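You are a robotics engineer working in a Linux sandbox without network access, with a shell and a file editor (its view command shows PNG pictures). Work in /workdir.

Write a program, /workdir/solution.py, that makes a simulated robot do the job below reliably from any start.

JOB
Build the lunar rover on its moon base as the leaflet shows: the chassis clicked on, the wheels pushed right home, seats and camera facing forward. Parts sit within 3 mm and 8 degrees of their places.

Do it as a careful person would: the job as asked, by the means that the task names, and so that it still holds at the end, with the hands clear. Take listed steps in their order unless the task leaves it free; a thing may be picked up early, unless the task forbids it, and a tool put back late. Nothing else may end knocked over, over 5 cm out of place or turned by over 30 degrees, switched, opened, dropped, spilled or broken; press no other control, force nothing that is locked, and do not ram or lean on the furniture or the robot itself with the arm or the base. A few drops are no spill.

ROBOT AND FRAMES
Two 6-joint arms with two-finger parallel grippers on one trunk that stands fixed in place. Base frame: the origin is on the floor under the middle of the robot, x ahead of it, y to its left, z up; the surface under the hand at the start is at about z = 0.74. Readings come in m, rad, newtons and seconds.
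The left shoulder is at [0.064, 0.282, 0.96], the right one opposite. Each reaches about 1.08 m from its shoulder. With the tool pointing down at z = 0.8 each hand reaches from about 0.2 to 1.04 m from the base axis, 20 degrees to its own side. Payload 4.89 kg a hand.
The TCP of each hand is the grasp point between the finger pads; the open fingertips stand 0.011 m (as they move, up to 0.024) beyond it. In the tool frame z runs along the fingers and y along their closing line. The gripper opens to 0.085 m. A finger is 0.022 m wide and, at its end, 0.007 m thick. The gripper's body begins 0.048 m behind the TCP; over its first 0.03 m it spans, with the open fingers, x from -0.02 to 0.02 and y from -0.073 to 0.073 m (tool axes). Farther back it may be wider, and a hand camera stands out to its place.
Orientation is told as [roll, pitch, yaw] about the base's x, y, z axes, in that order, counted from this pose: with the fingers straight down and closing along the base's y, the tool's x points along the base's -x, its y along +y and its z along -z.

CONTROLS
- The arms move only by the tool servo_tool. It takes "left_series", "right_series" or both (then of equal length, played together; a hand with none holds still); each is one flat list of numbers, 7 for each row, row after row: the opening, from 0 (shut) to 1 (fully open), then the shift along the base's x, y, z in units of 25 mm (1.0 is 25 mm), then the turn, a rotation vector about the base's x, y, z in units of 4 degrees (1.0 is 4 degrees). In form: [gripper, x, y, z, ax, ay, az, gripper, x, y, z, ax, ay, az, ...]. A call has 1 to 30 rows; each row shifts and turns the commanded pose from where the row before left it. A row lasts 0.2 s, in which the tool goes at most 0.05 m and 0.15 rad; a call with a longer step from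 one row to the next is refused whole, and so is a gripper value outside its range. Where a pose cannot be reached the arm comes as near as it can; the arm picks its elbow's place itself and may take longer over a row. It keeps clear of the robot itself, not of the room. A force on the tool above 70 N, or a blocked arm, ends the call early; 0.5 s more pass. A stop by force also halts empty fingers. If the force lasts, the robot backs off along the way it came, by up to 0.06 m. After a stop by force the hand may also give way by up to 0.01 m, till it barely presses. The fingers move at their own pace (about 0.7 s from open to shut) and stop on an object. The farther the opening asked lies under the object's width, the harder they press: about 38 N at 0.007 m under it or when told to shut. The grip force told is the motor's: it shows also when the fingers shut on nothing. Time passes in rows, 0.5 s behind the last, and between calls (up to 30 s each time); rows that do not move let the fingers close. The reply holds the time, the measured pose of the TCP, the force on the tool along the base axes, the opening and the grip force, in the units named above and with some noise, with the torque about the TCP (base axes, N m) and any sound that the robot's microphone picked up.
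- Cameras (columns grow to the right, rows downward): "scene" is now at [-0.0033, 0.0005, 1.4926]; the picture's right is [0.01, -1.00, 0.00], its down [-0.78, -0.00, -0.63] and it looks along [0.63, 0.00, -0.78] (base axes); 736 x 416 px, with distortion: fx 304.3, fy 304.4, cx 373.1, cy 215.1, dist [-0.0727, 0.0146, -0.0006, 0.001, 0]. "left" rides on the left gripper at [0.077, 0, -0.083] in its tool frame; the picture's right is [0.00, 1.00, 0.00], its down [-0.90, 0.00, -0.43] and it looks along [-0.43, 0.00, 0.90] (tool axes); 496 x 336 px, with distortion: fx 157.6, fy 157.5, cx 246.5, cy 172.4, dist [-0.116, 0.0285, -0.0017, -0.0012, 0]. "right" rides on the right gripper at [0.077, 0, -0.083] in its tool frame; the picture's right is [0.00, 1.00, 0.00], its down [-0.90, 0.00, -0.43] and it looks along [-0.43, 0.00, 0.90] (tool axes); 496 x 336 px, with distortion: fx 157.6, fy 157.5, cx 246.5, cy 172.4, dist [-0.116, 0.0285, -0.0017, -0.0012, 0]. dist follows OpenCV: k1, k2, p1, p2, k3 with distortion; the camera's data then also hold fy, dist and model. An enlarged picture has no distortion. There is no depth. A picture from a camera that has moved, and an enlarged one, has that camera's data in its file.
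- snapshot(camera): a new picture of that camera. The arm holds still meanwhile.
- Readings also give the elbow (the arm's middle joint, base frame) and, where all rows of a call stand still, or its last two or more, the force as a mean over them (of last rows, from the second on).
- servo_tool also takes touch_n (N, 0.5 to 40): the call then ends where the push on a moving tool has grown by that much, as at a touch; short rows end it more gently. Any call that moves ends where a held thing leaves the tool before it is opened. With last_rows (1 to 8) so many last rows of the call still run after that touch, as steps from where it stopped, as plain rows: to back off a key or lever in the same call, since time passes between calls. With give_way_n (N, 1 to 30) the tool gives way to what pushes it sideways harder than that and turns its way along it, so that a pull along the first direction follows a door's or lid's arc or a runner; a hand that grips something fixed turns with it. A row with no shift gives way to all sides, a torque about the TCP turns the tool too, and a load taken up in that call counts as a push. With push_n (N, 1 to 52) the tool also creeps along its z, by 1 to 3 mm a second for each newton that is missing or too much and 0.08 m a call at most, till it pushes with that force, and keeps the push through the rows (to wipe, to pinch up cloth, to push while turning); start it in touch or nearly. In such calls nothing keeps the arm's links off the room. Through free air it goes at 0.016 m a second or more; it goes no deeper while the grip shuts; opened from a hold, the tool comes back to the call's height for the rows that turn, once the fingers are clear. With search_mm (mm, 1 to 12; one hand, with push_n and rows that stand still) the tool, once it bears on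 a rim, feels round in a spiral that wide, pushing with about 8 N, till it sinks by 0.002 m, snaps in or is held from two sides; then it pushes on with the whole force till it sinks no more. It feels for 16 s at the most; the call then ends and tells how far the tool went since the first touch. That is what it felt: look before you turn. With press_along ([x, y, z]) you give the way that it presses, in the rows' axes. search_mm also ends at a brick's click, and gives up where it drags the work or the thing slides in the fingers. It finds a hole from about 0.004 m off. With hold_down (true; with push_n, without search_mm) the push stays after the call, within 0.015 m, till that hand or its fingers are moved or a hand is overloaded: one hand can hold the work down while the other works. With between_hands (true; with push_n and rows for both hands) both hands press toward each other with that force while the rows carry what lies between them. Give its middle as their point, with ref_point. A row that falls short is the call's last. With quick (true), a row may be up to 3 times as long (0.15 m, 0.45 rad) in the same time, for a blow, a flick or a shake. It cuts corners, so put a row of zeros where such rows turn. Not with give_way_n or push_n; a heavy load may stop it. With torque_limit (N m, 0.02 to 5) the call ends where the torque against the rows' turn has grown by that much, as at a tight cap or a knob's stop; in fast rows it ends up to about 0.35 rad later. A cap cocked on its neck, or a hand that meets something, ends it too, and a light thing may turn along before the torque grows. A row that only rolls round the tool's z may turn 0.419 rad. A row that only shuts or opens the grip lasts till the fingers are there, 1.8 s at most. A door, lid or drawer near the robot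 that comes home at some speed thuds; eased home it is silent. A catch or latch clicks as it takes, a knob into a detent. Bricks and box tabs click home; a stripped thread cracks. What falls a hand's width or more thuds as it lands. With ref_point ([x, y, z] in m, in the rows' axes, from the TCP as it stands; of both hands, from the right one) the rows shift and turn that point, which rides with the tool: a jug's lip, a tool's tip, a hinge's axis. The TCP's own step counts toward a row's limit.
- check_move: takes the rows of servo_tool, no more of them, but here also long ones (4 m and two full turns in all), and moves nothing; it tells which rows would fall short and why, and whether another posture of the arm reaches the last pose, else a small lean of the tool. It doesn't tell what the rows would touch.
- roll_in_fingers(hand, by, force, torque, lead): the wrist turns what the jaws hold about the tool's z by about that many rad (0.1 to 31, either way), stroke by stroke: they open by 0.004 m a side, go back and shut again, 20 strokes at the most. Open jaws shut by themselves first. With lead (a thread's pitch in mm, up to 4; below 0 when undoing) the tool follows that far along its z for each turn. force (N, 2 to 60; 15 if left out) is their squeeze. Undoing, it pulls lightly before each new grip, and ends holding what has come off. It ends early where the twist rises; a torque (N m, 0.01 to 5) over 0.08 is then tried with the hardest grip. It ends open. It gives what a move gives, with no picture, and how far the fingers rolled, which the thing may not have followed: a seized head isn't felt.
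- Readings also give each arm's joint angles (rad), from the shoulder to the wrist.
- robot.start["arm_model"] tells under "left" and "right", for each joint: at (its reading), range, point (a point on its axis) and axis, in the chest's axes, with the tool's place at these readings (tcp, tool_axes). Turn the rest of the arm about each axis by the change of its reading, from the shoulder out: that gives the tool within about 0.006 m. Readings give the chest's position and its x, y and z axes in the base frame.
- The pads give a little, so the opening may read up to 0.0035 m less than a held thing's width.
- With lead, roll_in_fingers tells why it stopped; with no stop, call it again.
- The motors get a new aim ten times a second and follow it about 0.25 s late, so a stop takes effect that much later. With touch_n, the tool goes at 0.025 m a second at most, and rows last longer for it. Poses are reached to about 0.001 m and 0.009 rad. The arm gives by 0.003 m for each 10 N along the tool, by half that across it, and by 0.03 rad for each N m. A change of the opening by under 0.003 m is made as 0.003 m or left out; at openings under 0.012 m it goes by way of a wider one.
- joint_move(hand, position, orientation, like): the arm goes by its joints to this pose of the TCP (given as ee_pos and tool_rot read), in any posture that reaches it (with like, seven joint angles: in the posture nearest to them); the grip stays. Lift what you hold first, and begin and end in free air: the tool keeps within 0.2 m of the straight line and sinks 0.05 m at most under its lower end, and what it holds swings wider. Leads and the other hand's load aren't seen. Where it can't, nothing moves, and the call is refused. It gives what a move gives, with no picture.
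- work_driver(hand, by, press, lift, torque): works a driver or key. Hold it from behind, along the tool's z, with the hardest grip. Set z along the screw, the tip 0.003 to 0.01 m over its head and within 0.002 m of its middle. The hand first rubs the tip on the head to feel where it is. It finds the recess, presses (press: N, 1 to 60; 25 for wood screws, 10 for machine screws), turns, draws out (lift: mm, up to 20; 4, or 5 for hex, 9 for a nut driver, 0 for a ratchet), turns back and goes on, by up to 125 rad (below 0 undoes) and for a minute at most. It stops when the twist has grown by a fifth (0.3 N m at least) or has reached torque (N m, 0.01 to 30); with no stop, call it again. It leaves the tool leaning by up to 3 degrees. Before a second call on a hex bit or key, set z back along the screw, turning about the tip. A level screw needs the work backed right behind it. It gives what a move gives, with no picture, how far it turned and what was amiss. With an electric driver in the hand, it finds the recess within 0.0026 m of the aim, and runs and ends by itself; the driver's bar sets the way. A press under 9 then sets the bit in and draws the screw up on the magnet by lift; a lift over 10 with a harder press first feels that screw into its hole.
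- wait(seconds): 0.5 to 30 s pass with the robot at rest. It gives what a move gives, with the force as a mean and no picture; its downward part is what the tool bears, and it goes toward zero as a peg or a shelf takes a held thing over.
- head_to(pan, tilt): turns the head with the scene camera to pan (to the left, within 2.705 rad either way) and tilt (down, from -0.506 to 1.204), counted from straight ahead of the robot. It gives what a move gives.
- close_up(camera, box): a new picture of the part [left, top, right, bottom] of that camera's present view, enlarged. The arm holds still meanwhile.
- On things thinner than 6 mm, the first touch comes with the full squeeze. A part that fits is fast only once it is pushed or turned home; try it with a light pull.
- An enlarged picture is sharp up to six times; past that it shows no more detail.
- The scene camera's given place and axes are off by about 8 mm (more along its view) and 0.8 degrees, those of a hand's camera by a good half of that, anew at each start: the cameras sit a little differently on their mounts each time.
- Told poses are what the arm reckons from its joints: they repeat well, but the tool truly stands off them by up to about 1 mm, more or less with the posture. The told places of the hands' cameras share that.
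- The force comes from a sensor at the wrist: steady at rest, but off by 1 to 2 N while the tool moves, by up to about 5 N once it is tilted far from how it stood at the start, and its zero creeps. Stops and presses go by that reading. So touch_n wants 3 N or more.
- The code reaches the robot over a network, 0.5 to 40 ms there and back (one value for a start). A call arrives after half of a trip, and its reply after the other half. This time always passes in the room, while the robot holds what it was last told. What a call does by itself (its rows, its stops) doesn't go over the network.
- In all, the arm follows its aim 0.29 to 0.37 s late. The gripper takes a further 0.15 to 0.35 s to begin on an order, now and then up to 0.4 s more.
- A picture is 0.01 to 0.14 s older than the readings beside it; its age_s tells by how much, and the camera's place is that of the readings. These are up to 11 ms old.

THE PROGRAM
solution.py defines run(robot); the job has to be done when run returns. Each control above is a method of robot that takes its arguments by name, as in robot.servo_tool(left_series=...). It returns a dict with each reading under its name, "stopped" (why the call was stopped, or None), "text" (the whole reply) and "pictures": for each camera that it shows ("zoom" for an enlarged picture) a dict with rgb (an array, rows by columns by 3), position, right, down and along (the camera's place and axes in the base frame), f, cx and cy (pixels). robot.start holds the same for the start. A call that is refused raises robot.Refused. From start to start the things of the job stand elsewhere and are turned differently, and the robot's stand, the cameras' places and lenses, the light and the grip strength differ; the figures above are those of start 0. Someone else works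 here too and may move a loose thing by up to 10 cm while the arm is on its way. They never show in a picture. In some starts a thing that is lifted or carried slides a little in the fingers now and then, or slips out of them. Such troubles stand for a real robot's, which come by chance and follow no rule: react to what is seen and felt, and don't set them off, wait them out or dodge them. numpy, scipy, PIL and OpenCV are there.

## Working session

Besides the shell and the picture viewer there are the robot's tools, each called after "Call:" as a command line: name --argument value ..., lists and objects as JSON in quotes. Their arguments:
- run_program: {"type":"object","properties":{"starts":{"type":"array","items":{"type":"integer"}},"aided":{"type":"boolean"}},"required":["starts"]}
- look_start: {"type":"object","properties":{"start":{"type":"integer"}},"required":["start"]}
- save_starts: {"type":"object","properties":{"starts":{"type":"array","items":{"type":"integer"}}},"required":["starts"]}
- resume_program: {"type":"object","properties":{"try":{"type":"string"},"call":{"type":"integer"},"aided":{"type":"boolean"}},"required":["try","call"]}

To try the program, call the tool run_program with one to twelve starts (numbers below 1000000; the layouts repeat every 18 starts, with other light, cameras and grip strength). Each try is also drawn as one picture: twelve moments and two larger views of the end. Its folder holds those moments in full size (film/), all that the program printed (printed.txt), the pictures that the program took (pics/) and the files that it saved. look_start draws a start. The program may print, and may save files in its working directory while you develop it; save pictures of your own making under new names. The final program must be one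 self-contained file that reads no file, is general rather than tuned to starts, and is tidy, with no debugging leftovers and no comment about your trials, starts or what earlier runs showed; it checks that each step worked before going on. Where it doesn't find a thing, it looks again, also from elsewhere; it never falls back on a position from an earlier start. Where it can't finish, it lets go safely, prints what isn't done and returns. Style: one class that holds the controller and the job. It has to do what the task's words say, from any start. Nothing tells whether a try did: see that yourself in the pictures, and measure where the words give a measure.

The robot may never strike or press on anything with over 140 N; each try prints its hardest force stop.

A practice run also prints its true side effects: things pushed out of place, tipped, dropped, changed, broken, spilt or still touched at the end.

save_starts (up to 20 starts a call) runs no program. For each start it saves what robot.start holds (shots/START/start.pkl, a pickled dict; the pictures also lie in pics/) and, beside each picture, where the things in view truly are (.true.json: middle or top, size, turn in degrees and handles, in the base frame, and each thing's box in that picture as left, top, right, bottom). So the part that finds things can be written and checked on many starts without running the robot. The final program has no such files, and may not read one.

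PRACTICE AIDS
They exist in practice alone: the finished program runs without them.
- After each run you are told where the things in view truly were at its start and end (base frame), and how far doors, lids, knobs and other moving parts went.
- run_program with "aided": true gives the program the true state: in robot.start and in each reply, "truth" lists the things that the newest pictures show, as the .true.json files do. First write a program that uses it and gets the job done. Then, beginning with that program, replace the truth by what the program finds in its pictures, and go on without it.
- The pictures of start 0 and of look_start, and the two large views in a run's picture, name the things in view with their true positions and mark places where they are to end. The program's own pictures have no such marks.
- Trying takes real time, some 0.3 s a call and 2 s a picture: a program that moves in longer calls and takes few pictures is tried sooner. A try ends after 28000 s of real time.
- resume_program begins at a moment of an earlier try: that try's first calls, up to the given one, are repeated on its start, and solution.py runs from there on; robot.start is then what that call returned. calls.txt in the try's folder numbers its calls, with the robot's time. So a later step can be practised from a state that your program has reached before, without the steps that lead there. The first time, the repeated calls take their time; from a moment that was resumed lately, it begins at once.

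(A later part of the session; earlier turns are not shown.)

```bash
cd /workdir && ls && wc -l dev/*.py | tail -50
```

```text
dev
pics
runs
shots
solution.py
start0
    15 dev/calib0.py
    26 dev/col.py
    28 dev/col2.py
   122 dev/collect1.py
   410 dev/core.py
     6 dev/data.py
    72 dev/debug.py
    23 dev/e1.py
    23 dev/e2.py
     4 dev/ed.py
   157 dev/find.py
    52 dev/geo.py
    63 dev/geo2.py
   574 dev/job.py
    30 dev/mkexp.py
   114 dev/models.py
    12 dev/mont.py
   245 dev/plan.py
    34 dev/rv.py
    30 dev/scenes.py
   146 dev/see.py
    12 dev/t1.py
    30 dev/t10.py
    19 dev/t11.py
    22 dev/t12.py
    25 dev/t13.py
     7 dev/t14.py
    15 dev/t15.py
     9 dev/t16.py
    39 dev/t17.py
    14 dev/t18.py
    19 dev/t19.py
    42 dev/t2.py
    13 dev/t20.py
    10 dev/t21.py
    36 dev/t22.py
    21 dev/t23.py
     7 dev/t24.py
    18 dev/t25.py
    11 dev/t3.py
    15 dev/t4.py
    30 dev/t5.py
    10 dev/t6.py
    43 dev/t7.py
    12 dev/t8.py
    10 dev/t9.py
    22 dev/ts.py
    14 dev/viz.py
    97 dev/xlib.py
  2912 total
```

```bash
cd /workdir/dev && cat core.py
```

```text
import contextlib
import functools
import itertools
from types import SimpleNamespace as Record

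import cv2
import numpy as np
from scipy.spatial import KDTree
from scipy.spatial.transform import Rotation

MM = 0.001
TABLE, MAT = 0.74, 0.008
EX, EY, EZ = np.eye(3)
SIDES = (-1, 1)
ANYHOW = np.eye(6)
LEVEL = ANYHOW[[0, 1, 5]]


# ---------------------------------------------------------------- poses

def unit(v):
    return v / (np.linalg.norm(v, axis=-1, keepdims=True) + 1e-12)


def turn(vector):
    return Rotation.from_rotvec(vector).as_matrix()


def pose(rot=np.eye(3), at=(0, 0, 0)):
    rot, at = np.asarray(rot, float), np.asarray(at, float)
    out = np.zeros(np.broadcast_shapes(rot.shape[:-2], at.shape[:-1]) + (4, 4))
    out[..., :3, :3], out[..., :3, 3], out[..., 3, 3] = rot, at, 1
    return out


def shift(*at):
    return pose(at=at if len(at) == 3 else at[0])


def inv(p):
    return np.linalg.inv(p)


def carry(p, points):
    """The points, given in the frame of the pose(s) p, in the outer frame."""
    return points @ np.swapaxes(p[..., :3, :3], -1, -2) + p[..., None, :3, 3]


def angle(a, b):
    return np.degrees(np.arccos(np.clip(np.sum(unit(a) * unit(b), -1), -1, 1)))


# ---------------------------------------------------------------- shapes (given in mm)

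def box(x, y, z, paint="", bevel=0.0, sharp=True):
    """A block; a single figure reaches to both sides. Only a sharp solid's edges are looked for."""
    span = np.array([(-s, s) if np.isscalar(s) else sorted(s) for s in (x, y, z)]) * MM
    return Record(form="box", span=span, paint=paint, bevel=bevel * MM, sharp=sharp)


def drum(axis, centre, span, radius, paint="", sharp=True):
    """A cylinder or cone along an axis; centre holds its other two coordinates."""
    foot = np.insert(np.array(centre, float), axis, 0) * MM
    return Record(form="drum", axis=axis, foot=foot, span=np.array(span) * MM,
                  radius=np.resize(radius, 2) * MM, paint=paint, sharp=sharp)


def border(polygon, normal):
    """The printed lines round a polygon on a face with this normal."""
    return [(a, b, normal) for a, b in zip(polygon, np.roll(polygon, -1, 0))]


def frame(x, y, z, normal):
    return border([(-x, -y, z), (x, -y, z), (x, y, z), (-x, y, z)], normal)


def cell(x, y, half_x, half_y, z):
    """The middles of the four borders of a printed cell."""
    return ([((x + side * half_x, y - 1, z), (x + side * half_x, y + 1, z), EZ) for side in SIDES]
            + [((x - 1, y + side * half_y, z), (x + 1, y + side * half_y, z), EZ) for side in SIDES])


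def circle(z, radius):
    t = np.linspace(0, 2 * np.pi, round(2 * radius), endpoint=False)
    radius /= np.cos(t[1] / 2)
    return border(np.c_[radius * np.cos(t), radius * np.sin(t), np.full_like(t, z)], EZ if z > 0 else -EZ)


def steps(a, b, gap):
    """The middles of the equal pieces, about gap long, of the way from a to b."""
    count = max(1, round(np.linalg.norm(np.subtract(b, a)) / gap))
    return a + np.multiply.outer((np.arange(count) + 0.5) / count, np.subtract(b, a))


def ring(solid, count):
    """Radial and tangent directions round a drum."""
    u, v = np.roll(np.eye(3), -solid.axis - 1, 0)[:2]
    t = (np.arange(count)[:, None] + 0.5) * 2 * np.pi / count
    return u * np.cos(t) + v * np.sin(t), v * np.cos(t) - u * np.sin(t)


def planes(solid):
    """Outward normals and offsets of the planes that bound a solid."""
    if solid.form == "box":
        return np.r_[-np.eye(3), np.eye(3)], np.r_[-solid.span[:, 0], solid.span[:, 1]]
    along, radial = np.eye(3)[solid.axis], ring(solid, 12)[0]
    side = unit(radial - along * np.diff(solid.radius) / np.diff(solid.span))
    rim = solid.foot + along * solid.span[0] + radial * solid.radius[0]
    return np.r_[side, [-along, along]], np.r_[np.sum(side * rim, 1), -solid.span[0], solid.span[1]]


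def corners(solid):
    if solid.form == "box":
        return np.array(list(itertools.product(*solid.span)))
    along, radial = np.eye(3)[solid.axis], ring(solid, 12)[0]
    return np.concatenate([solid.foot + along * h + radial * r for h, r in zip(solid.span, solid.radius)])


def solid_edges(solid, gap):
    """Rows of: point, tangent, the two faces' normals, rounding radius, side (for a drum's limbs)."""
    if solid.form == "box":
        inner = solid.span + [solid.bevel, -solid.bevel]
        for k, i, j in itertools.product(range(3), (0, 1), (0, 1)):
            a, b = (k + 1) % 3, (k + 2) % 3
            ends = np.zeros((2, 3))
            ends[:, k], ends[:, a], ends[:, b] = inner[k], inner[a, i], inner[b, j]
            for p in steps(*ends, gap):
                yield *p, *np.eye(3)[k], *np.eye(3)[a] * (2 * i - 1), *np.eye(3)[b] * (2 * j - 1), solid.bevel, 0
        return
    along = np.eye(3)[solid.axis]
    slope = (np.diff(solid.radius) / np.diff(solid.span))[0]
    for i in (0, 1):
        for radial, tangent in zip(*ring(solid, max(8, round(2 * np.pi * solid.radius[i] / gap)))):
            p = solid.foot + along * solid.span[i] + radial * solid.radius[i]
            yield *p, *tangent, *along * (2 * i - 1), *unit(radial - along * slope), 0, 0
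    if abs(slope) < 0.3:
        for h, side in itertools.product(steps(*solid.span, gap), (-1, 1)):
            yield *(solid.foot + along * h), *along, *np.zeros(6), np.interp(h, solid.span, solid.radius), side


def solid_skin(solid, gap):
    """Rows of: a point of the surface, its normal."""
    if solid.form == "box":
        for k, i in itertools.product(range(3), (0, 1)):
            grid = [solid.span[a, i:i + 1] if a == k else steps(*solid.span[a], gap) for a in range(3)]
            for p in itertools.product(*grid):
                yield *p, *np.eye(3)[k] * (2 * i - 1)
        return
    along = np.eye(3)[solid.axis]
    slope = (np.diff(solid.radius) / np.diff(solid.span))[0]
    rings = [(h, np.interp(h, solid.span, solid.radius), None) for h in steps(*solid.span, gap / np.hypot(1, slope))]
    rings += [(solid.span[i], r, along * (2 * i - 1)) for i in (0, 1) for r in steps(0, solid.radius[i], gap)]
    for h, r, normal in rings:
        for radial in ring(solid, max(3, round(2 * np.pi * r / gap)))[0]:
            yield *(solid.foot + along * h + radial * r), *(unit(radial - along * slope) if normal is None else normal)


def inside(hulls, points, margin=0.0):
    return np.any([(points @ n.T < d + margin).all(-1) for n, d in hulls], 0)


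def shape(solids, lines=(), gap=2.0):
    """A thing's model: its solids, and samples of its edges and its surface.

    lines are printed borders: (start, end, the face's normal).
    """
    gap *= MM
    hulls = [planes(s) for s in solids]
    edges, owner, skin, paint = [], [], [], []
    for k, solid in enumerate(solids):
        others = [h for h in hulls if h is not hulls[k]] or [(np.zeros((1, 3)), np.full(1, -1.0))]
        rows = np.array(list(solid_edges(solid, gap)))
        corner = rows[:, :3] + (rows[:, 6:9] + rows[:, 9:12]) * rows[:, 12:13]
        first, second = rows[:, 6:9] * 0.3 * MM, rows[:, 9:12] * 0.3 * MM
        a, b, both = (inside(others, corner + d) for d in (first - second, second - first, first + second))
        rows = rows[((rows[:, 13] != 0) | ~((a & b) | ((a | b) & ~both))) & solid.sharp]
        edges += list(rows)
        owner += [k] * len(rows)
        rows = np.array(list(solid_skin(solid, 2 * gap)))
        rows = rows[~inside(others, rows[:, :3] + rows[:, 3:] * 0.3 * MM)]
        skin += list(rows)
        paint += [solid.paint] * len(rows)
    for start, end, normal in lines:
        for p in steps(np.multiply(start, MM), np.multiply(end, MM), gap):
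            edges.append((*p, *unit(np.subtract(end, start)), *normal, *normal, 0, 0))
            owner.append(-1)
    edges, skin = np.array(edges), np.array(skin)
    points = np.r_[skin[:, :3], edges[edges[:, 13] == 0, :3]]
    middle = (points.min(0) + points.max(0)) / 2
    plain = (KDTree(edges[:, :3]).query(skin[:, :3])[0] > 2.5 * MM) & (np.array(paint) != "gold")
    return Record(plain=plain, solids=solids, hulls=hulls, point=edges[:, :3], tangent=edges[:, 3:6], face_a=edges[:, 6:9],
                  face_b=edges[:, 9:12], rounding=edges[:, 12], limb=edges[:, 13], owner=np.array(owner),
                  skin=skin[:, :3], skin_normal=skin[:, 3:], skin_paint=np.array(paint), points=points,
                  middle=middle, size=np.linalg.norm(points - middle, axis=1).mean(), grain=0.55 * gap)


def thing(solids, lines=(), gap=2.0, fine_lines=()):
    """A model with a rougher one for searching."""
    return Record(**vars(shape(solids, [*lines, *fine_lines], gap)), rough=shape(solids, lines, 2 * gap))


def shaded(hulls, points, eye, margin, owner=None):
    """Which points have one of the solids, grown by margin, between them and the eye."""
    hidden = np.zeros(points.shape[:-1], bool)
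    for k, (normal, offset) in enumerate(hulls):
        here = points @ normal.T - (offset + margin)
        there = eye @ normal.T - (offset + margin)
        t = here / (here - there + 1e-12)
        enter = np.where(here > 0, np.where(there > 0, 2, t), 0).max(-1)
        leave = np.where(there > 0, t, 1).min(-1)
        hidden = hidden | (enter < leave) & (True if owner is None else owner != k)
    return hidden


def outline(model, eye):
    """The edge samples as seen from the eye(s) (model's frame): their places, and weights (0: unseen)."""
    eye = eye[..., None, :]
    sight = unit(eye - model.point)
    a, b = np.sum(model.face_a * sight, -1), np.sum(model.face_b * sight, -1)
    middle = unit(model.face_a + model.face_b)
    side = unit(np.cross(model.tangent, sight))
    side *= np.where(model.limb != 0, model.limb, np.sign(np.sum(side * middle, -1)))[..., None]
    contour = a * b <= 0
    points = model.point + model.rounding[:, None] * np.where(contour[..., None], side, middle)
    crease = 0.5 * np.clip((np.minimum(a, b) - 0.08) / 0.15, 0, 1)
    weight = np.where(contour, 1.0, crease) * np.sqrt(1.001 - np.sum(model.tangent * sight, -1) ** 2)
    return points, weight * ~shaded(model.hulls, points, eye, -0.25 * MM, model.owner)


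# ---------------------------------------------------------------- pictures

def as_view(picture, mount=np.eye(4)):
    """An undistorted picture with its camera's pose, as told and as corrected by the mount."""
    u, _, vt = np.linalg.svd(np.array([picture[k] for k in ("right", "down", "along")], float).T)
    told = pose(u @ vt, picture["position"])
    return Record(rgb=picture["rgb"], f=picture["f"], centre=np.array([picture["cx"], picture["cy"]]),
                  told=told, camera=told @ mount, levels={}, screens=[])


def project(view, points):
    q = (points - view.camera[:3, 3]) @ view.camera[:3, :3]
    return q[..., :2] / np.maximum(q[..., 2:], 0.01) * view.f + view.centre, q


def sample(image, uv):
    flat = uv.reshape(-1, 2).astype(np.float32)
    rows = np.resize(flat, (-(-len(flat) // 1024), 1024, 2))
    out = cv2.remap(image, rows, None, cv2.INTER_LINEAR).reshape((-1,) + image.shape[2:])
    return out[:len(flat)].reshape(uv.shape[:-1] + image.shape[2:])


def level(view, point, grain):
    """The view at about this many metres to a pixel at the point, with its gradients' tensor."""
    native = project(view, point)[1][2] / view.f
    scale = 2 ** (max(0, round(2 * np.log2(max(grain / native, 0.1)))) / 2)
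    if scale not in view.levels:
        image = view.rgb.astype(np.float32)
        if scale > 1:
            image = cv2.resize(image, None, fx=1 / scale, fy=1 / scale, interpolation=cv2.INTER_AREA)
        smooth = cv2.GaussianBlur(image, (0, 0), 0.9 if scale == 1 else 0.6)
        gx, gy = (cv2.Scharr(smooth, cv2.CV_32F, dx, 1 - dx) / 32 for dx in (1, 0))
        tensor = np.dstack([(gx * gx).mean(2), (gx * gy).mean(2), (gy * gy).mean(2), smooth.mean(2)])
        view.levels[scale] = Record(image=image, tensor=tensor, f=view.f / scale,
                                    centre=(view.centre + 0.5) / scale - 0.5, stack=[])
    return Record(**vars(view.levels[scale]), camera=view.camera, screens=view.screens)


def edge_strength(tensor, normal):
    """The gradient across an edge with this normal, and how surely (0 to 1) such an edge is there."""
    nx, ny = normal[..., 0], normal[..., 1]
    across = np.maximum(tensor[..., 0] * nx * nx + 2 * tensor[..., 1] * nx * ny + tensor[..., 2] * ny * ny, 0)
    aligned = across / (tensor[..., 0] + tensor[..., 2] + 1e-3)
    floor = (0.9 + 0.018 * tensor[..., 3]) ** 2
    return np.sqrt(across), across / (across + floor) * aligned ** 4


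def in_picture(view, uv):
    return ((uv > 3) & (uv < np.array(view.tensor.shape[1::-1]) - 4)).all(-1)


def unscreened(view, points):
    """Which of the points no other known thing hides."""
    free = np.ones(points.shape[:-1], bool)
    for model, at in view.screens:
        back = inv(at)
        free &= ~shaded(model.hulls, carry(back, points), carry(back, view.camera[None, :3, 3]), 1.2 * MM)
    return free


def edge_pixels(model, poses, points, view):
    """The edge samples' pixels, their places in the camera's frame, and the edges' normals in the picture."""
    uv, q = project(view, points)
    tangent = model.tangent @ np.swapaxes(poses[:, :3, :3], 1, 2) @ view.camera[:3, :3]
    along = unit(tangent[..., :2] * q[..., 2:] - q[..., :2] * tangent[..., 2:])
    return uv, q, np.stack([-along[..., 1], along[..., 0]], -1)


def match_edges(model, poses, view, reach):
    """For the model at each pose, looks for the picture's edges within reach pixels of its own.

    Gives for each sample: the miss (pixels), how sure it is, the sample's weight, its place, and
    the miss's gradient by that place.
    """
    eye = view.camera[:3, 3]
    points, weight = outline(model, carry(inv(poses), eye[None])[:, 0])
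    points = carry(poses, points)
    uv, q, normal = edge_pixels(model, poses, points, view)
    weight = weight * in_picture(view, uv) * unscreened(view, points)
    seen = weight > 0
    offsets = np.arange(-np.ceil(reach) - 1, np.ceil(reach) + 2)
    miss, sure = np.zeros(weight.shape), np.zeros(weight.shape)
    if seen.any():
        n = normal[seen][:, None]
        slope, strength = edge_strength(sample(view.tensor, uv[seen][:, None] + offsets[:, None] * n), n)
        before, here, after = slope[:, :-2], slope[:, 1:-1], slope[:, 2:]
        peak = (here >= before) & (here > after)
        where = offsets[1:-1] + peak * 0.5 * (after - before) / np.maximum(2 * here - before - after, 1e-6)
        strength = strength[:, 1:-1] * peak
        liking = strength * np.sqrt(here / (here.max(1, keepdims=True) + 1e-6)) * np.exp(-(where / reach) ** 2)
        best = np.arange(len(here)), liking.argmax(1)
        miss[seen], sure[seen] = where[best], strength[best]
    inward = -np.sum(normal * q[..., :2], -1, keepdims=True) / q[..., 2:]
    gradient = np.concatenate([normal, inward], -1) * (view.f / q[..., 2:]) @ view.camera[:3, :3].T
    return Record(miss=miss, sure=sure, weight=weight, points=points, gradient=gradient, uv=uv)


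def trust(found, reach):
    return found.weight * found.sure / (1 + (found.miss / (0.35 * reach)) ** 2) ** 2


def fit(model, poses, views, grains, ways=ANYHOW):
    """Draws each pose onto the edges in the views, from coarse to fine grain (m to a pixel).

    ways holds the moves that it may make, each as a shift and a turn about its middle.
    """
    poses = np.array(poses, float).reshape(-1, 4, 4)
    ways = np.array(ways) / np.repeat([1, model.size], 3)
    for grain in grains:
        levels = [level(v, carry(poses, model.middle[None]).mean((0, 1)), grain) for v in views]
        for reach in (5, 3.5, 2.5):
            pivot = carry(poses, model.middle[None])
            found = [match_edges(model, poses, v, reach) for v in levels]
            f = Record(**{k: np.concatenate([getattr(m, k) for m in found], 1) for k in vars(found[0])})
            rows = np.concatenate([f.gradient, np.cross(f.points - pivot, f.gradient)], -1) @ ways.T
            damping, miss = 0.05 * np.mean(f.gradient ** 2) * np.eye(len(ways)), f.miss
            for spread in (2.0, 1.0, 1.0):
                weighted = np.swapaxes(rows * trust(f, reach * spread)[..., None], 1, 2)
                amounts = np.linalg.solve(weighted @ rows + damping, weighted @ miss[..., None])
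                f.miss = miss - (rows @ amounts)[..., 0]
            step = amounts[..., 0] @ ways
            poses = shift(pivot[:, 0] + step[:, :3]) @ pose(turn(step[:, 3:])) @ shift(-pivot[:, 0]) @ poses
    return poses


def support(model, poses, views, grain):
    """For each pose, the share of its visible edges that the views show in their place."""
    poses = np.reshape(poses, (-1, 4, 4))
    hits = total = 0
    for view in views:
        f = match_edges(model, poses, level(view, carry(poses, model.middle[None]).mean((0, 1)), grain), 2.0)
        hits = hits + np.sum(f.weight * np.minimum(1, 1.3 * f.sure) * np.exp(-(f.miss / 1.3) ** 2), 1)
        total = total + f.weight.sum(1)
    return hits / (total + 1)


def mosaic(pictures):
    """One view from overlapping enlargements that one camera took from one place."""
    f = np.median([p["f"] for p in pictures])
    corners = np.array([(np.array([(0, 0), p["rgb"].shape[1::-1]]) - (p["cx"], p["cy"])) * f / p["f"]
                        for p in pictures])
    centre = -corners[:, 0].min(0)
    size = tuple(int(n) for n in corners[:, 1].max(0) + centre)
    total, weights = np.zeros(size[::-1] + (3,), np.float32), np.zeros(size[::-1] + (1,), np.float32)
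    for p in pictures:
        k = f / p["f"]
        warp = np.array([[k, 0, centre[0] - k * p["cx"]], [0, k, centre[1] - k * p["cy"]]])
        ramps = [np.minimum(np.arange(n), np.arange(n)[::-1]) ** 2 for n in p["rgb"].shape[:2]]
        weight = cv2.warpAffine(np.outer(*ramps).astype(np.float32), warp, size)[..., None]
        total += cv2.warpAffine(p["rgb"], warp, size, flags=cv2.INTER_CUBIC, borderMode=cv2.BORDER_REPLICATE) * weight
        weights += weight
    rgb = np.round(total / np.maximum(weights, 1e-6)).astype(np.uint8)
    return dict(pictures[0], rgb=rgb, f=f, cx=centre[0], cy=centre[1])


def calibrate(views, things, grains, doubt):
    """Finds how the views' camera sits on its mount, together with the things' poses.

    things holds (model, pose, ways); doubt is the mount's expected error (3 shifts, 3 turns).
    The views are corrected in place; gives the mount and the poses.
    """
    mount, poses = inv(views[0].told) @ views[0].camera, [at for _, at, _ in things]
    for grain, reach in itertools.product(grains, (5, 3.5, 2.5)):
        count = 6 + 6 * len(things)
        stiff, pull = np.zeros((count, count)), np.zeros(count)
        for view, (k, (model, _, ways)) in itertools.product(views, enumerate(things)):
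            f = match_edges(model, poses[k][None], level(view, poses[k][:3, 3], grain), reach)
            gradient, points, axes = f.gradient[0], f.points[0], view.camera[:3, :3]
            rows = np.zeros((len(points), count))
            rows[:, :6] = -np.c_[gradient @ axes, np.cross(points - view.camera[:3, 3], gradient) @ axes]
            rows[:, 6 * k + 6:6 * k + 12] = np.c_[gradient, np.cross(points - poses[k][:3, 3], gradient)] * ways.sum(0)
            weighted = rows.T * trust(f, 1.5 * reach)[0] / 4
            stiff, pull = stiff + weighted @ rows, pull + weighted @ f.miss[0]
        prior = 1 / np.square(doubt)
        pull[:6] -= prior * np.r_[mount[:3, 3], Rotation.from_matrix(mount[:3, :3]).as_rotvec()]
        step = np.linalg.solve(stiff + np.diag(np.r_[prior, np.full(count - 6, 1e3)]), pull).reshape(-1, 6)
        mount = mount @ pose(turn(step[0, 3:]), step[0, :3])
        poses = [pose(turn(s[3:]) @ at[:3, :3], at[:3, 3] + s[:3]) for s, at in zip(step[1:], poses)]
        for view in views:
            view.camera = view.told @ mount
    return mount, poses
```

```bash
cd /workdir/dev && cat find.py models.py
```

```text
from core import *
from scipy import sparse

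# For each paint: stretches of tint (log red/green, log blue/green), each with its range of brightness.
PAINTS = dict(
    mat=[((-0.17, 0.15), (-0.28, 0.23), (50, 200)), ((-0.22, 0.18), (-0.5, 0.4), (1, 60))],
    wood=[((0.08, -0.27), (0.29, -0.47), (20, 260))],
    navy=[((-0.3, 0.4), (-0.65, 0.6), (10, 170)), ((-0.06, 0.26), (-0.3, 0.7), (25, 200))],
    black=[((-0.1, 0.08), (0.1, -0.12), (1, 85))],
    grey=[((-0.07, 0.05), (0.07, -0.11), (35, 240))],
    white=[((-0.05, 0.03), (0.07, -0.11), (65, 260))],
    gold=[((0.05, -0.6), (0.45, -1.8), (15, 260))],
    orange=[((0.45, -0.25), (0.9, -0.6), (20, 260)), ((0.7, -0.2), (0.95, -1.1), (20, 150))],
    red=[((0.5, -0.05), (1.2, -0.25), (20, 260))],
)


def paint_maps(image):
    """For each paint, how well (0 to 1) each pixel speaks for a thing of that paint; under "", for any thing."""
    image = cv2.GaussianBlur(image, (0, 0), 0.7)
    light, logs = image.mean(2) + 1, np.log(image + 3)
    u, v, spread = logs[..., 0] - logs[..., 1], logs[..., 2] - logs[..., 1], 0.055 + 1.5 / light
    lit_mat = (np.hypot(u + 0.23, v - 0.19) < 0.14) & (light > 70)
    if lit_mat.mean() > 0.04:
        u, v = u - np.median(u[lit_mat]) - 0.23, v - np.median(v[lit_mat]) + 0.19
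    like = {}
    for paint, stretches in PAINTS.items():
        for (u0, v0), (u1, v1), (dim, bright) in stretches:
            du, dv = u1 - u0, v1 - v0
            t = np.clip(((u - u0) * du + (v - v0) * dv) / (du * du + dv * dv), 0, 1)
            off = ((u - u0 - t * du) ** 2 + (v - v0 - t * dv) ** 2) / spread ** 2
            off += (np.log(np.clip(light, dim, bright) / light) / 0.2) ** 2
            like[paint] = np.maximum(like.get(paint, 0), np.exp(-off / 2))
    ground = np.maximum(like["mat"], like["wood"])
    thing = np.max([like[p] for p in like if p not in ("mat", "wood")], 0) + 0.03
    maps = {p: (0.7 * like[p] + 0.3 * thing) / (ground + thing) for p in like}
    return maps | {"": thing / (ground + thing), "mat": like["mat"] / (ground + thing)}


def cues(seen):
    """A level's maps, stacked: edges in eight directions, then the paints."""
    if not seen.stack:
        directions = np.arange(8) * np.pi / 8
        edges = [edge_strength(seen.tensor, np.array([np.cos(t), np.sin(t)], np.float32))[1] for t in directions]
        paints = paint_maps(seen.image)
        seen.stack.append(np.array([cv2.GaussianBlur(e, (0, 0), 0.9) for e in edges] + [paints[p] for p in CHANNELS]))
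    return seen.stack[0]


CHANNELS = ["", *PAINTS]


def hit_plane(view, uv, height):
    """Where the rays through these pixels meet the level plane(s)."""
    ray = np.concatenate([(uv - view.centre) / view.f, np.ones_like(uv[..., :1])], -1) @ view.camera[:3, :3].T
    eye = view.camera[:3, 3]
    return eye + ray * ((height - eye[2]) / np.minimum(ray[..., 2], -1e-3))[..., None]


def skin_samples(model, poses, view):
    """The surface samples' pixels, the channels of their paints, and their weights (0: unseen)."""
    eye = carry(inv(poses), view.camera[None, :3, 3])
    facing = np.sum(unit(eye - model.skin) * model.skin_normal, -1)
    weight = np.where(facing > 0.2, facing, 0) * ~shaded(model.hulls, model.skin + model.skin_normal * 0.3 * MM, eye, 0)
    channel = 8 + np.array([CHANNELS.index(p) for p in model.skin_paint])
    points = carry(poses, model.skin)
    return points, np.broadcast_to(channel, weight.shape), weight * (model.skin_paint != "")


def search(model, turns, view, point, radius, floor, keep):
    """The poses that suit the view best, among those of these turns that rest on the floor near the point."""
    seen = level(view, point, model.grain)
    rough = model.rough
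    height = floor - ((rough.points - model.middle) @ turns[:, 2].T).min(0)
    centre = project(seen, point)[0]

    def standing(uv):
        return pose(turns, hit_plane(seen, uv, height) - turns @ model.middle)

    poses = standing(centre)
    points, weight = outline(rough, carry(inv(poses), seen.camera[None, :3, 3])[:, 0])
    uv, _, normal = edge_pixels(rough, poses, carry(poses, points), seen)
    channel = np.round(np.arctan2(normal[..., 1], normal[..., 0]) * 8 / np.pi).astype(int) % 8
    skin, skin_channel, skin_weight = skin_samples(rough, poses, seen)
    uv = np.round(np.concatenate([uv, project(seen, skin)[0]], 1)).astype(int)
    channel = np.c_[channel, skin_channel]
    weight = np.concatenate([share * w / (w.sum(1, keepdims=True) + 1)
                             for share, w in ((0.65, weight), (0.35, skin_weight))], 1)
    reach = int(radius * seen.f / project(seen, point)[1][2]) + 1
    stack = cues(seen)
    rows = np.nonzero(weight)[0]
    uv, channel, weight = uv[weight > 0], channel[weight > 0], weight[weight > 0]
    low, high = uv.min(0) - reach, uv.max(0) + reach + 1
    xs, ys = (np.clip(np.arange(low[k], high[k]), 0, stack.shape[2 - k] - 1) for k in (0, 1))
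    patches = np.lib.stride_tricks.sliding_window_view(stack[:, ys[:, None], xs], (2 * reach + 1,) * 2, (1, 2))
    cells, columns = np.unique(np.ravel_multi_index((channel, *(uv - low - reach).T[::-1]), patches.shape[:3]),
                               return_inverse=True)
    table = sparse.csr_matrix((weight.astype(np.float32), (rows, columns)), (len(turns), len(cells)))
    scores = table @ patches[np.unravel_index(cells, patches.shape[:3])].reshape(len(cells), -1)
    offsets = np.stack(np.unravel_index(scores.argmax(1), patches.shape[3:])[::-1], -1) - reach
    best = np.argsort(-scores.max(1))[:keep]
    return standing(centre + offsets)[best]


def merit(model, poses, views, grain):
    """How well (0 to 1) each pose suits the views: its edges and paints are there, and its faces are plain."""
    poses = np.reshape(poses, (-1, 4, 4))
    sums = np.zeros((4, len(poses)))
    for view in views:
        seen = level(view, carry(poses, model.middle[None]).mean((0, 1)), model.grain)
        points, channel, weight = skin_samples(model, poses, seen)
        uv = project(seen, points)[0]
        weight = weight * in_picture(seen, uv) * unscreened(seen, points)
        x, y = np.moveaxis(np.round(uv).astype(int) * (weight > 0)[..., None], -1, 0)
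        plain = weight * model.plain
        sums += np.sum([weight * cues(seen)[channel, y, x], weight, plain * cues(seen)[:8, y, x].max(0), plain], 2)
    painted, cluttered = sums[::2] / (sums[1::2] + 1)
    return 0.7 * support(model, poses, views, grain) + 0.3 * painted - 0.25 * (cluttered - 0.2)


def disc(radius):
    return cv2.getStructuringElement(cv2.MORPH_ELLIPSE, (2 * int(radius) + 1,) * 2)


def table_edge(view, mat):
    """How far the table reaches before the mat's middle; the mat's y points away from the robot."""
    depths = np.arange(0.17, 0.34, 0.002)
    grid = np.array([[(x, -depth, -0.008) for x in np.linspace(-0.4, 0.4, 40)] for depth in depths])
    light = np.log(sample(view.rgb, project(view, carry(mat, grid))[0]).mean(2) + 20)
    drop = np.median(light[:-3] - light[3:], 1)
    return depths[np.argmax(drop > 0.6 * drop.max()) + 2]


def spots(model, view, floor, region):
    """The points within the region that show a patch of about the model's size and paint, the likeliest first."""
    middle = hit_plane(view, np.array(view.rgb.shape[1::-1]) / 2, floor)
    seen = level(view, middle, 2 * min(model.grain, 2 * MM))
    things, own = cues(seen)[[8, 8 + CHANNELS.index(model.solids[0].paint)]]
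    size = model.size * seen.f / project(seen, middle)[1][2]
    taken = cv2.morphologyEx(np.uint8(cv2.GaussianBlur(things, (0, 0), 2) > 0.4), cv2.MORPH_OPEN, disc(2 * size))
    for other, at in view.screens:
        for solid in other.solids:
            cv2.fillConvexPoly(taken, cv2.convexHull(project(seen, carry(at, corners(solid)))[0].astype(np.int32)), 1)
    table = cv2.fillConvexPoly(np.zeros_like(taken), cv2.convexHull(project(seen, region)[0].astype(np.int32)), 1)
    free = table > cv2.dilate(taken, disc(2))
    response = cv2.GaussianBlur(own * free, (0, 0), 0.5 * size) - 0.3 * cv2.GaussianBlur(things * free, (0, 0), 1.5 * size)
    peaks = np.argwhere((response == cv2.dilate(response, disc(0.7 * size))) & (response > 0.03))
    peaks = peaks[np.argsort(-response[tuple(peaks.T)])]
    return hit_plane(seen, peaks[:, ::-1], floor + model.middle[2])


def postures(ups, yaw_step, yaw_range=360):
    """The turns that point each of these directions of a model upward, at every yaw."""
    ups = unit(np.array(ups, float) + [0, 1e-6, 0])
    tips = turn(unit(np.cross(ups, EZ)) * np.radians(angle(ups, EZ))[:, None])
    yaws = turn(np.outer(np.radians(np.arange(0, yaw_range, yaw_step)), EZ))
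    return (yaws @ tips[:, None]).reshape(-1, 3, 3)
from find import *

# ---------------------------------------------------------------- the kit (mm; +x is the rover's rear)

SOCKET = frame(3.3, 6.3, 0, -EZ)
PEGS = [(-86, 0), (-55, 0), (-26, 0), (9, -14.5), (9, 14.5), (52, 0)]
AXLES = (-64.4, 64.4)

MODELS = dict(
    mat=thing([box(400, 160, (-8, 0), "mat")], gap=12),
    leaflet=thing([box(210, (0, 282), (-1, 0), "white")], gap=10),
    base=thing(
        [box(125, 85, (19.5, 20), "grey"), box(125, 85, (0, 19.5), sharp=False)]
        + [solid for x, r in ((-30, 4.2), (30, 6.2)) for solid in (
            drum(2, (x, 0), (20, 40), 9, "black"), drum(2, (x, 0), (40, 47), r, "grey"),
            drum(2, (x, 0), (47, 48), (r, r - 1), "grey"))], gap=4),
    chassis=thing(
        [box(100, 28, (0, 12), "grey", 0.3), drum(2, (88, 0), (12, 23.5), 3.8, "black")]
        + [box((x - 3, x + 3), (y - 6, y + 6), (12, 19.5), "black") for x, y in PEGS]
        + [drum(1, (x, 6), (-y, y), r, sharp=False) for x in AXLES for y, r in ((34, 5.5), (52.5, 3.3))], gap=3),
    wheel=thing(
        [drum(2, (0, 0), (-7, 7), 24, "black"), drum(2, (0, 0), (-9, -7), (22.2, 24), "black"),
         drum(2, (0, 0), (7, 9), (24, 22.2), "black"), drum(2, (0, 0), (-9.05, 9.05), 17.7, sharp=False),
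         drum(2, (0, 0), (-9.1, 9.1), 8, "red", sharp=False)],
        [line for side in SIDES for r in (17.7, 8) for line in circle(9.1 * side, r)], gap=2.5),
    seat=thing(
        [box(12, 12.5, (0, 12), "navy", 0.3), box((7, 12), 12.5, (12, 39), "navy", 1)],
        SOCKET + [((7, -10, z + e), (7, 10, z + e), -EX) for z in (19, 26, 33) for e in (-1.4, 1.4)]),
    console=thing([box(7, 15, (0, 30), "black", 0.3), box((7, 14.7), 10, (25.3, 29.3), "red", 1)], SOCKET),
    chest=thing(
        [box(13, 18, (0, 20), "orange", 0.3)],
        SOCKET + [line for y in (-13.5, -10.5, 10.5, 13.5) for line in (
            ((-13, y, 20), (13, y, 20), EZ), ((13, y, 0), (13, y, 20), EX), ((-13, y, 0), (-13, y, 20), -EX))]),
    camera=thing(
        [box(7, 10, (0, 22.5), "white", 0.3), box((-14, 10), 10.2, (22.5, 38), "white", 1.5),
         drum(0, (0, 30.3), (-23, -14), 6, "black")], SOCKET),
    battery=thing([box(16, 19, (0, 22), "gold", 0.3), box(3, 6, (22, 29.5), "black")], SOCKET),
    roof=thing(
        [box(13, 23, (0, 11), "navy"), box(20, 28, (11, 13.7), "navy", sharp=False), box(20, 28, (13.7, 14.2), "navy")],
        SOCKET + frame(18.4, 26.3, 14.2, EZ),
        fine_lines=[line for i in range(-2, 2) for j in range(-3, 3)
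                    for line in cell(9.5 * i + 4.75, 8.9 * j + 4.45, 4.15, 3.85, 14.2)]),
    mast=thing(
        [drum(2, (0, 0), (0, 14), 10, "grey"), drum(2, (0, 0), (14, 18), (10, 6), "grey"),
         drum(2, (0, 0), (18, 62), 6, "grey"), drum(2, (0, 0), (62, 71.5), 3.5, "grey")], circle(0, 4.3)),
    dish=thing(
        [drum(2, (0, 0), (0, 12), 8, "white"), drum(2, (0, 0), (12, 17.2), (8, 24), "white"),
         drum(2, (0, 0), (17.2, 25.7), 24, "white"), drum(2, (0, 0), (25.7, 30.8), (2.3, 1.9), "red")], circle(0, 4)),
)

AROUND = np.c_[np.cos(np.arange(8) * np.pi / 4), np.sin(np.arange(8) * np.pi / 4), np.zeros(8)]
FACES = np.r_[np.eye(3), -np.eye(3)]


def leanings(ups):
    """These axis directions, and each of them leant over in eight ways, as on the mat's edge."""
    return [up + 0.38 * np.roll(way, np.abs(up).argmax() + 1) for up in ups for way in [0 * EZ, *AROUND]]


def meridian(last):
    return [(np.sin(t), 0, np.cos(t)) for t in np.radians(np.arange(0, last + 1, 10))]


TURNS = dict(
    chassis=postures(leanings([EZ])[:1], 5), wheel=postures(meridian(90), 10), mast=postures(meridian(130), 12),
    dish=postures(meridian(180), 15), **{k: postures(leanings(FACES), 15) for k in ("seat", "console", "camera")},
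    **{k: postures(leanings(FACES[[0, 1, 2, 5]]), 15) for k in ("chest", "battery", "roof")})

# The merit at which a part counts as seen from afar; those that a smaller one could be taken for come first.
SEEN = dict(chassis=0.6, dish=0.7, roof=0.58, wheel=0.52, chest=0.62, battery=0.68, camera=0.7, seat=0.63, console=0.64,
            mast=0.6)
LOOKALIKES = dict(seat=["roof"], console=["wheel"], camera=["dish"], battery=["chest"])

LEAFLET_TURNS = postures([EZ], 3)[75:106] @ turn(np.radians(70) * EX)

# The patches by which each part may be pinched: the closing axis, and the box between the pads.
GRIPS = dict(
    chassis=[(1, box(14, 28, (0, 12)))],
    wheel=[(1, box(1, 24, 7))],
    seat=[(axis, box(12, 12.5, (0, 12))) for axis in (0, 1)],
    console=[(1, box(7, 15, (0, 30))), (0, box((-7, 14.7), 9, (25.5, 29)))],
    chest=[(axis, box(13, 18, (0, 20))) for axis in (0, 1)],
    camera=[(1, box((-12, 9), 10.2, (18, 38))), (0, box((-23, 10), 4, (26, 34)))],
    battery=[(axis, box(16, 19, (0, 22))) for axis in (0, 1)],
    roof=[(axis, patch) for axis in (0, 1) for patch in (box(20, 28, (11, 14.2)), box(13, 23, (0, 10)))],
    mast=[(1, box(1, 6, (28, 58)))],
    dish=[(1, box(1, 24, (17.2, 25.7)))],
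)

# The turns that leave each part the same.
SAME = {kind: pose(postures([EZ], step)) for kind, step in dict(
    base=360, chassis=360, seat=360, console=360, camera=360, chest=180, battery=180, roof=180,
    wheel=15, mast=15, dish=15).items()}
SAME["wheel"] = np.r_[SAME["wheel"], SAME["wheel"] @ pose(turn(np.pi * EY))]


def place(name, kind, at, way=-EZ, depth=7.5, rot=np.eye(3), on=None):
    """Where a part belongs (given from the chassis' foot, kept from the base's), its way on, and how deep it goes."""
    return Record(name=name, kind=kind, home=pose(rot, np.add(at, (0, 0, 40)) * MM), way=way, depth=depth * MM, on=on)


STEPS = [
    place("chassis", "chassis", (0, 0, 0), depth=8),
    *[place(f"{end} {hand} wheel", "wheel", (x, 43 * side, 6), -side * EY, 18.5, turn(np.pi / 2 * EX))
      for end, x in zip(("front", "rear"), AXLES) for hand, side in zip(("left", "right"), SIDES)],
    *[place(f"{hand} seat", "seat", (9, 14.5 * side, 12)) for hand, side in zip(("left", "right"), SIDES)],
    place("console", "console", (-26, 0, 12)),
    place("chest", "chest", (-55, 0, 12)),
    place("camera", "camera", (-86, 0, 12)),
    place("battery", "battery", (52, 0, 12)),
    place("roof", "roof", (52, 0, 34), on="battery"),
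    place("mast", "mast", (88, 0, 12), depth=11.5),
    place("dish", "dish", (88, 0, 74), depth=9.5, on="mast"),
]
```

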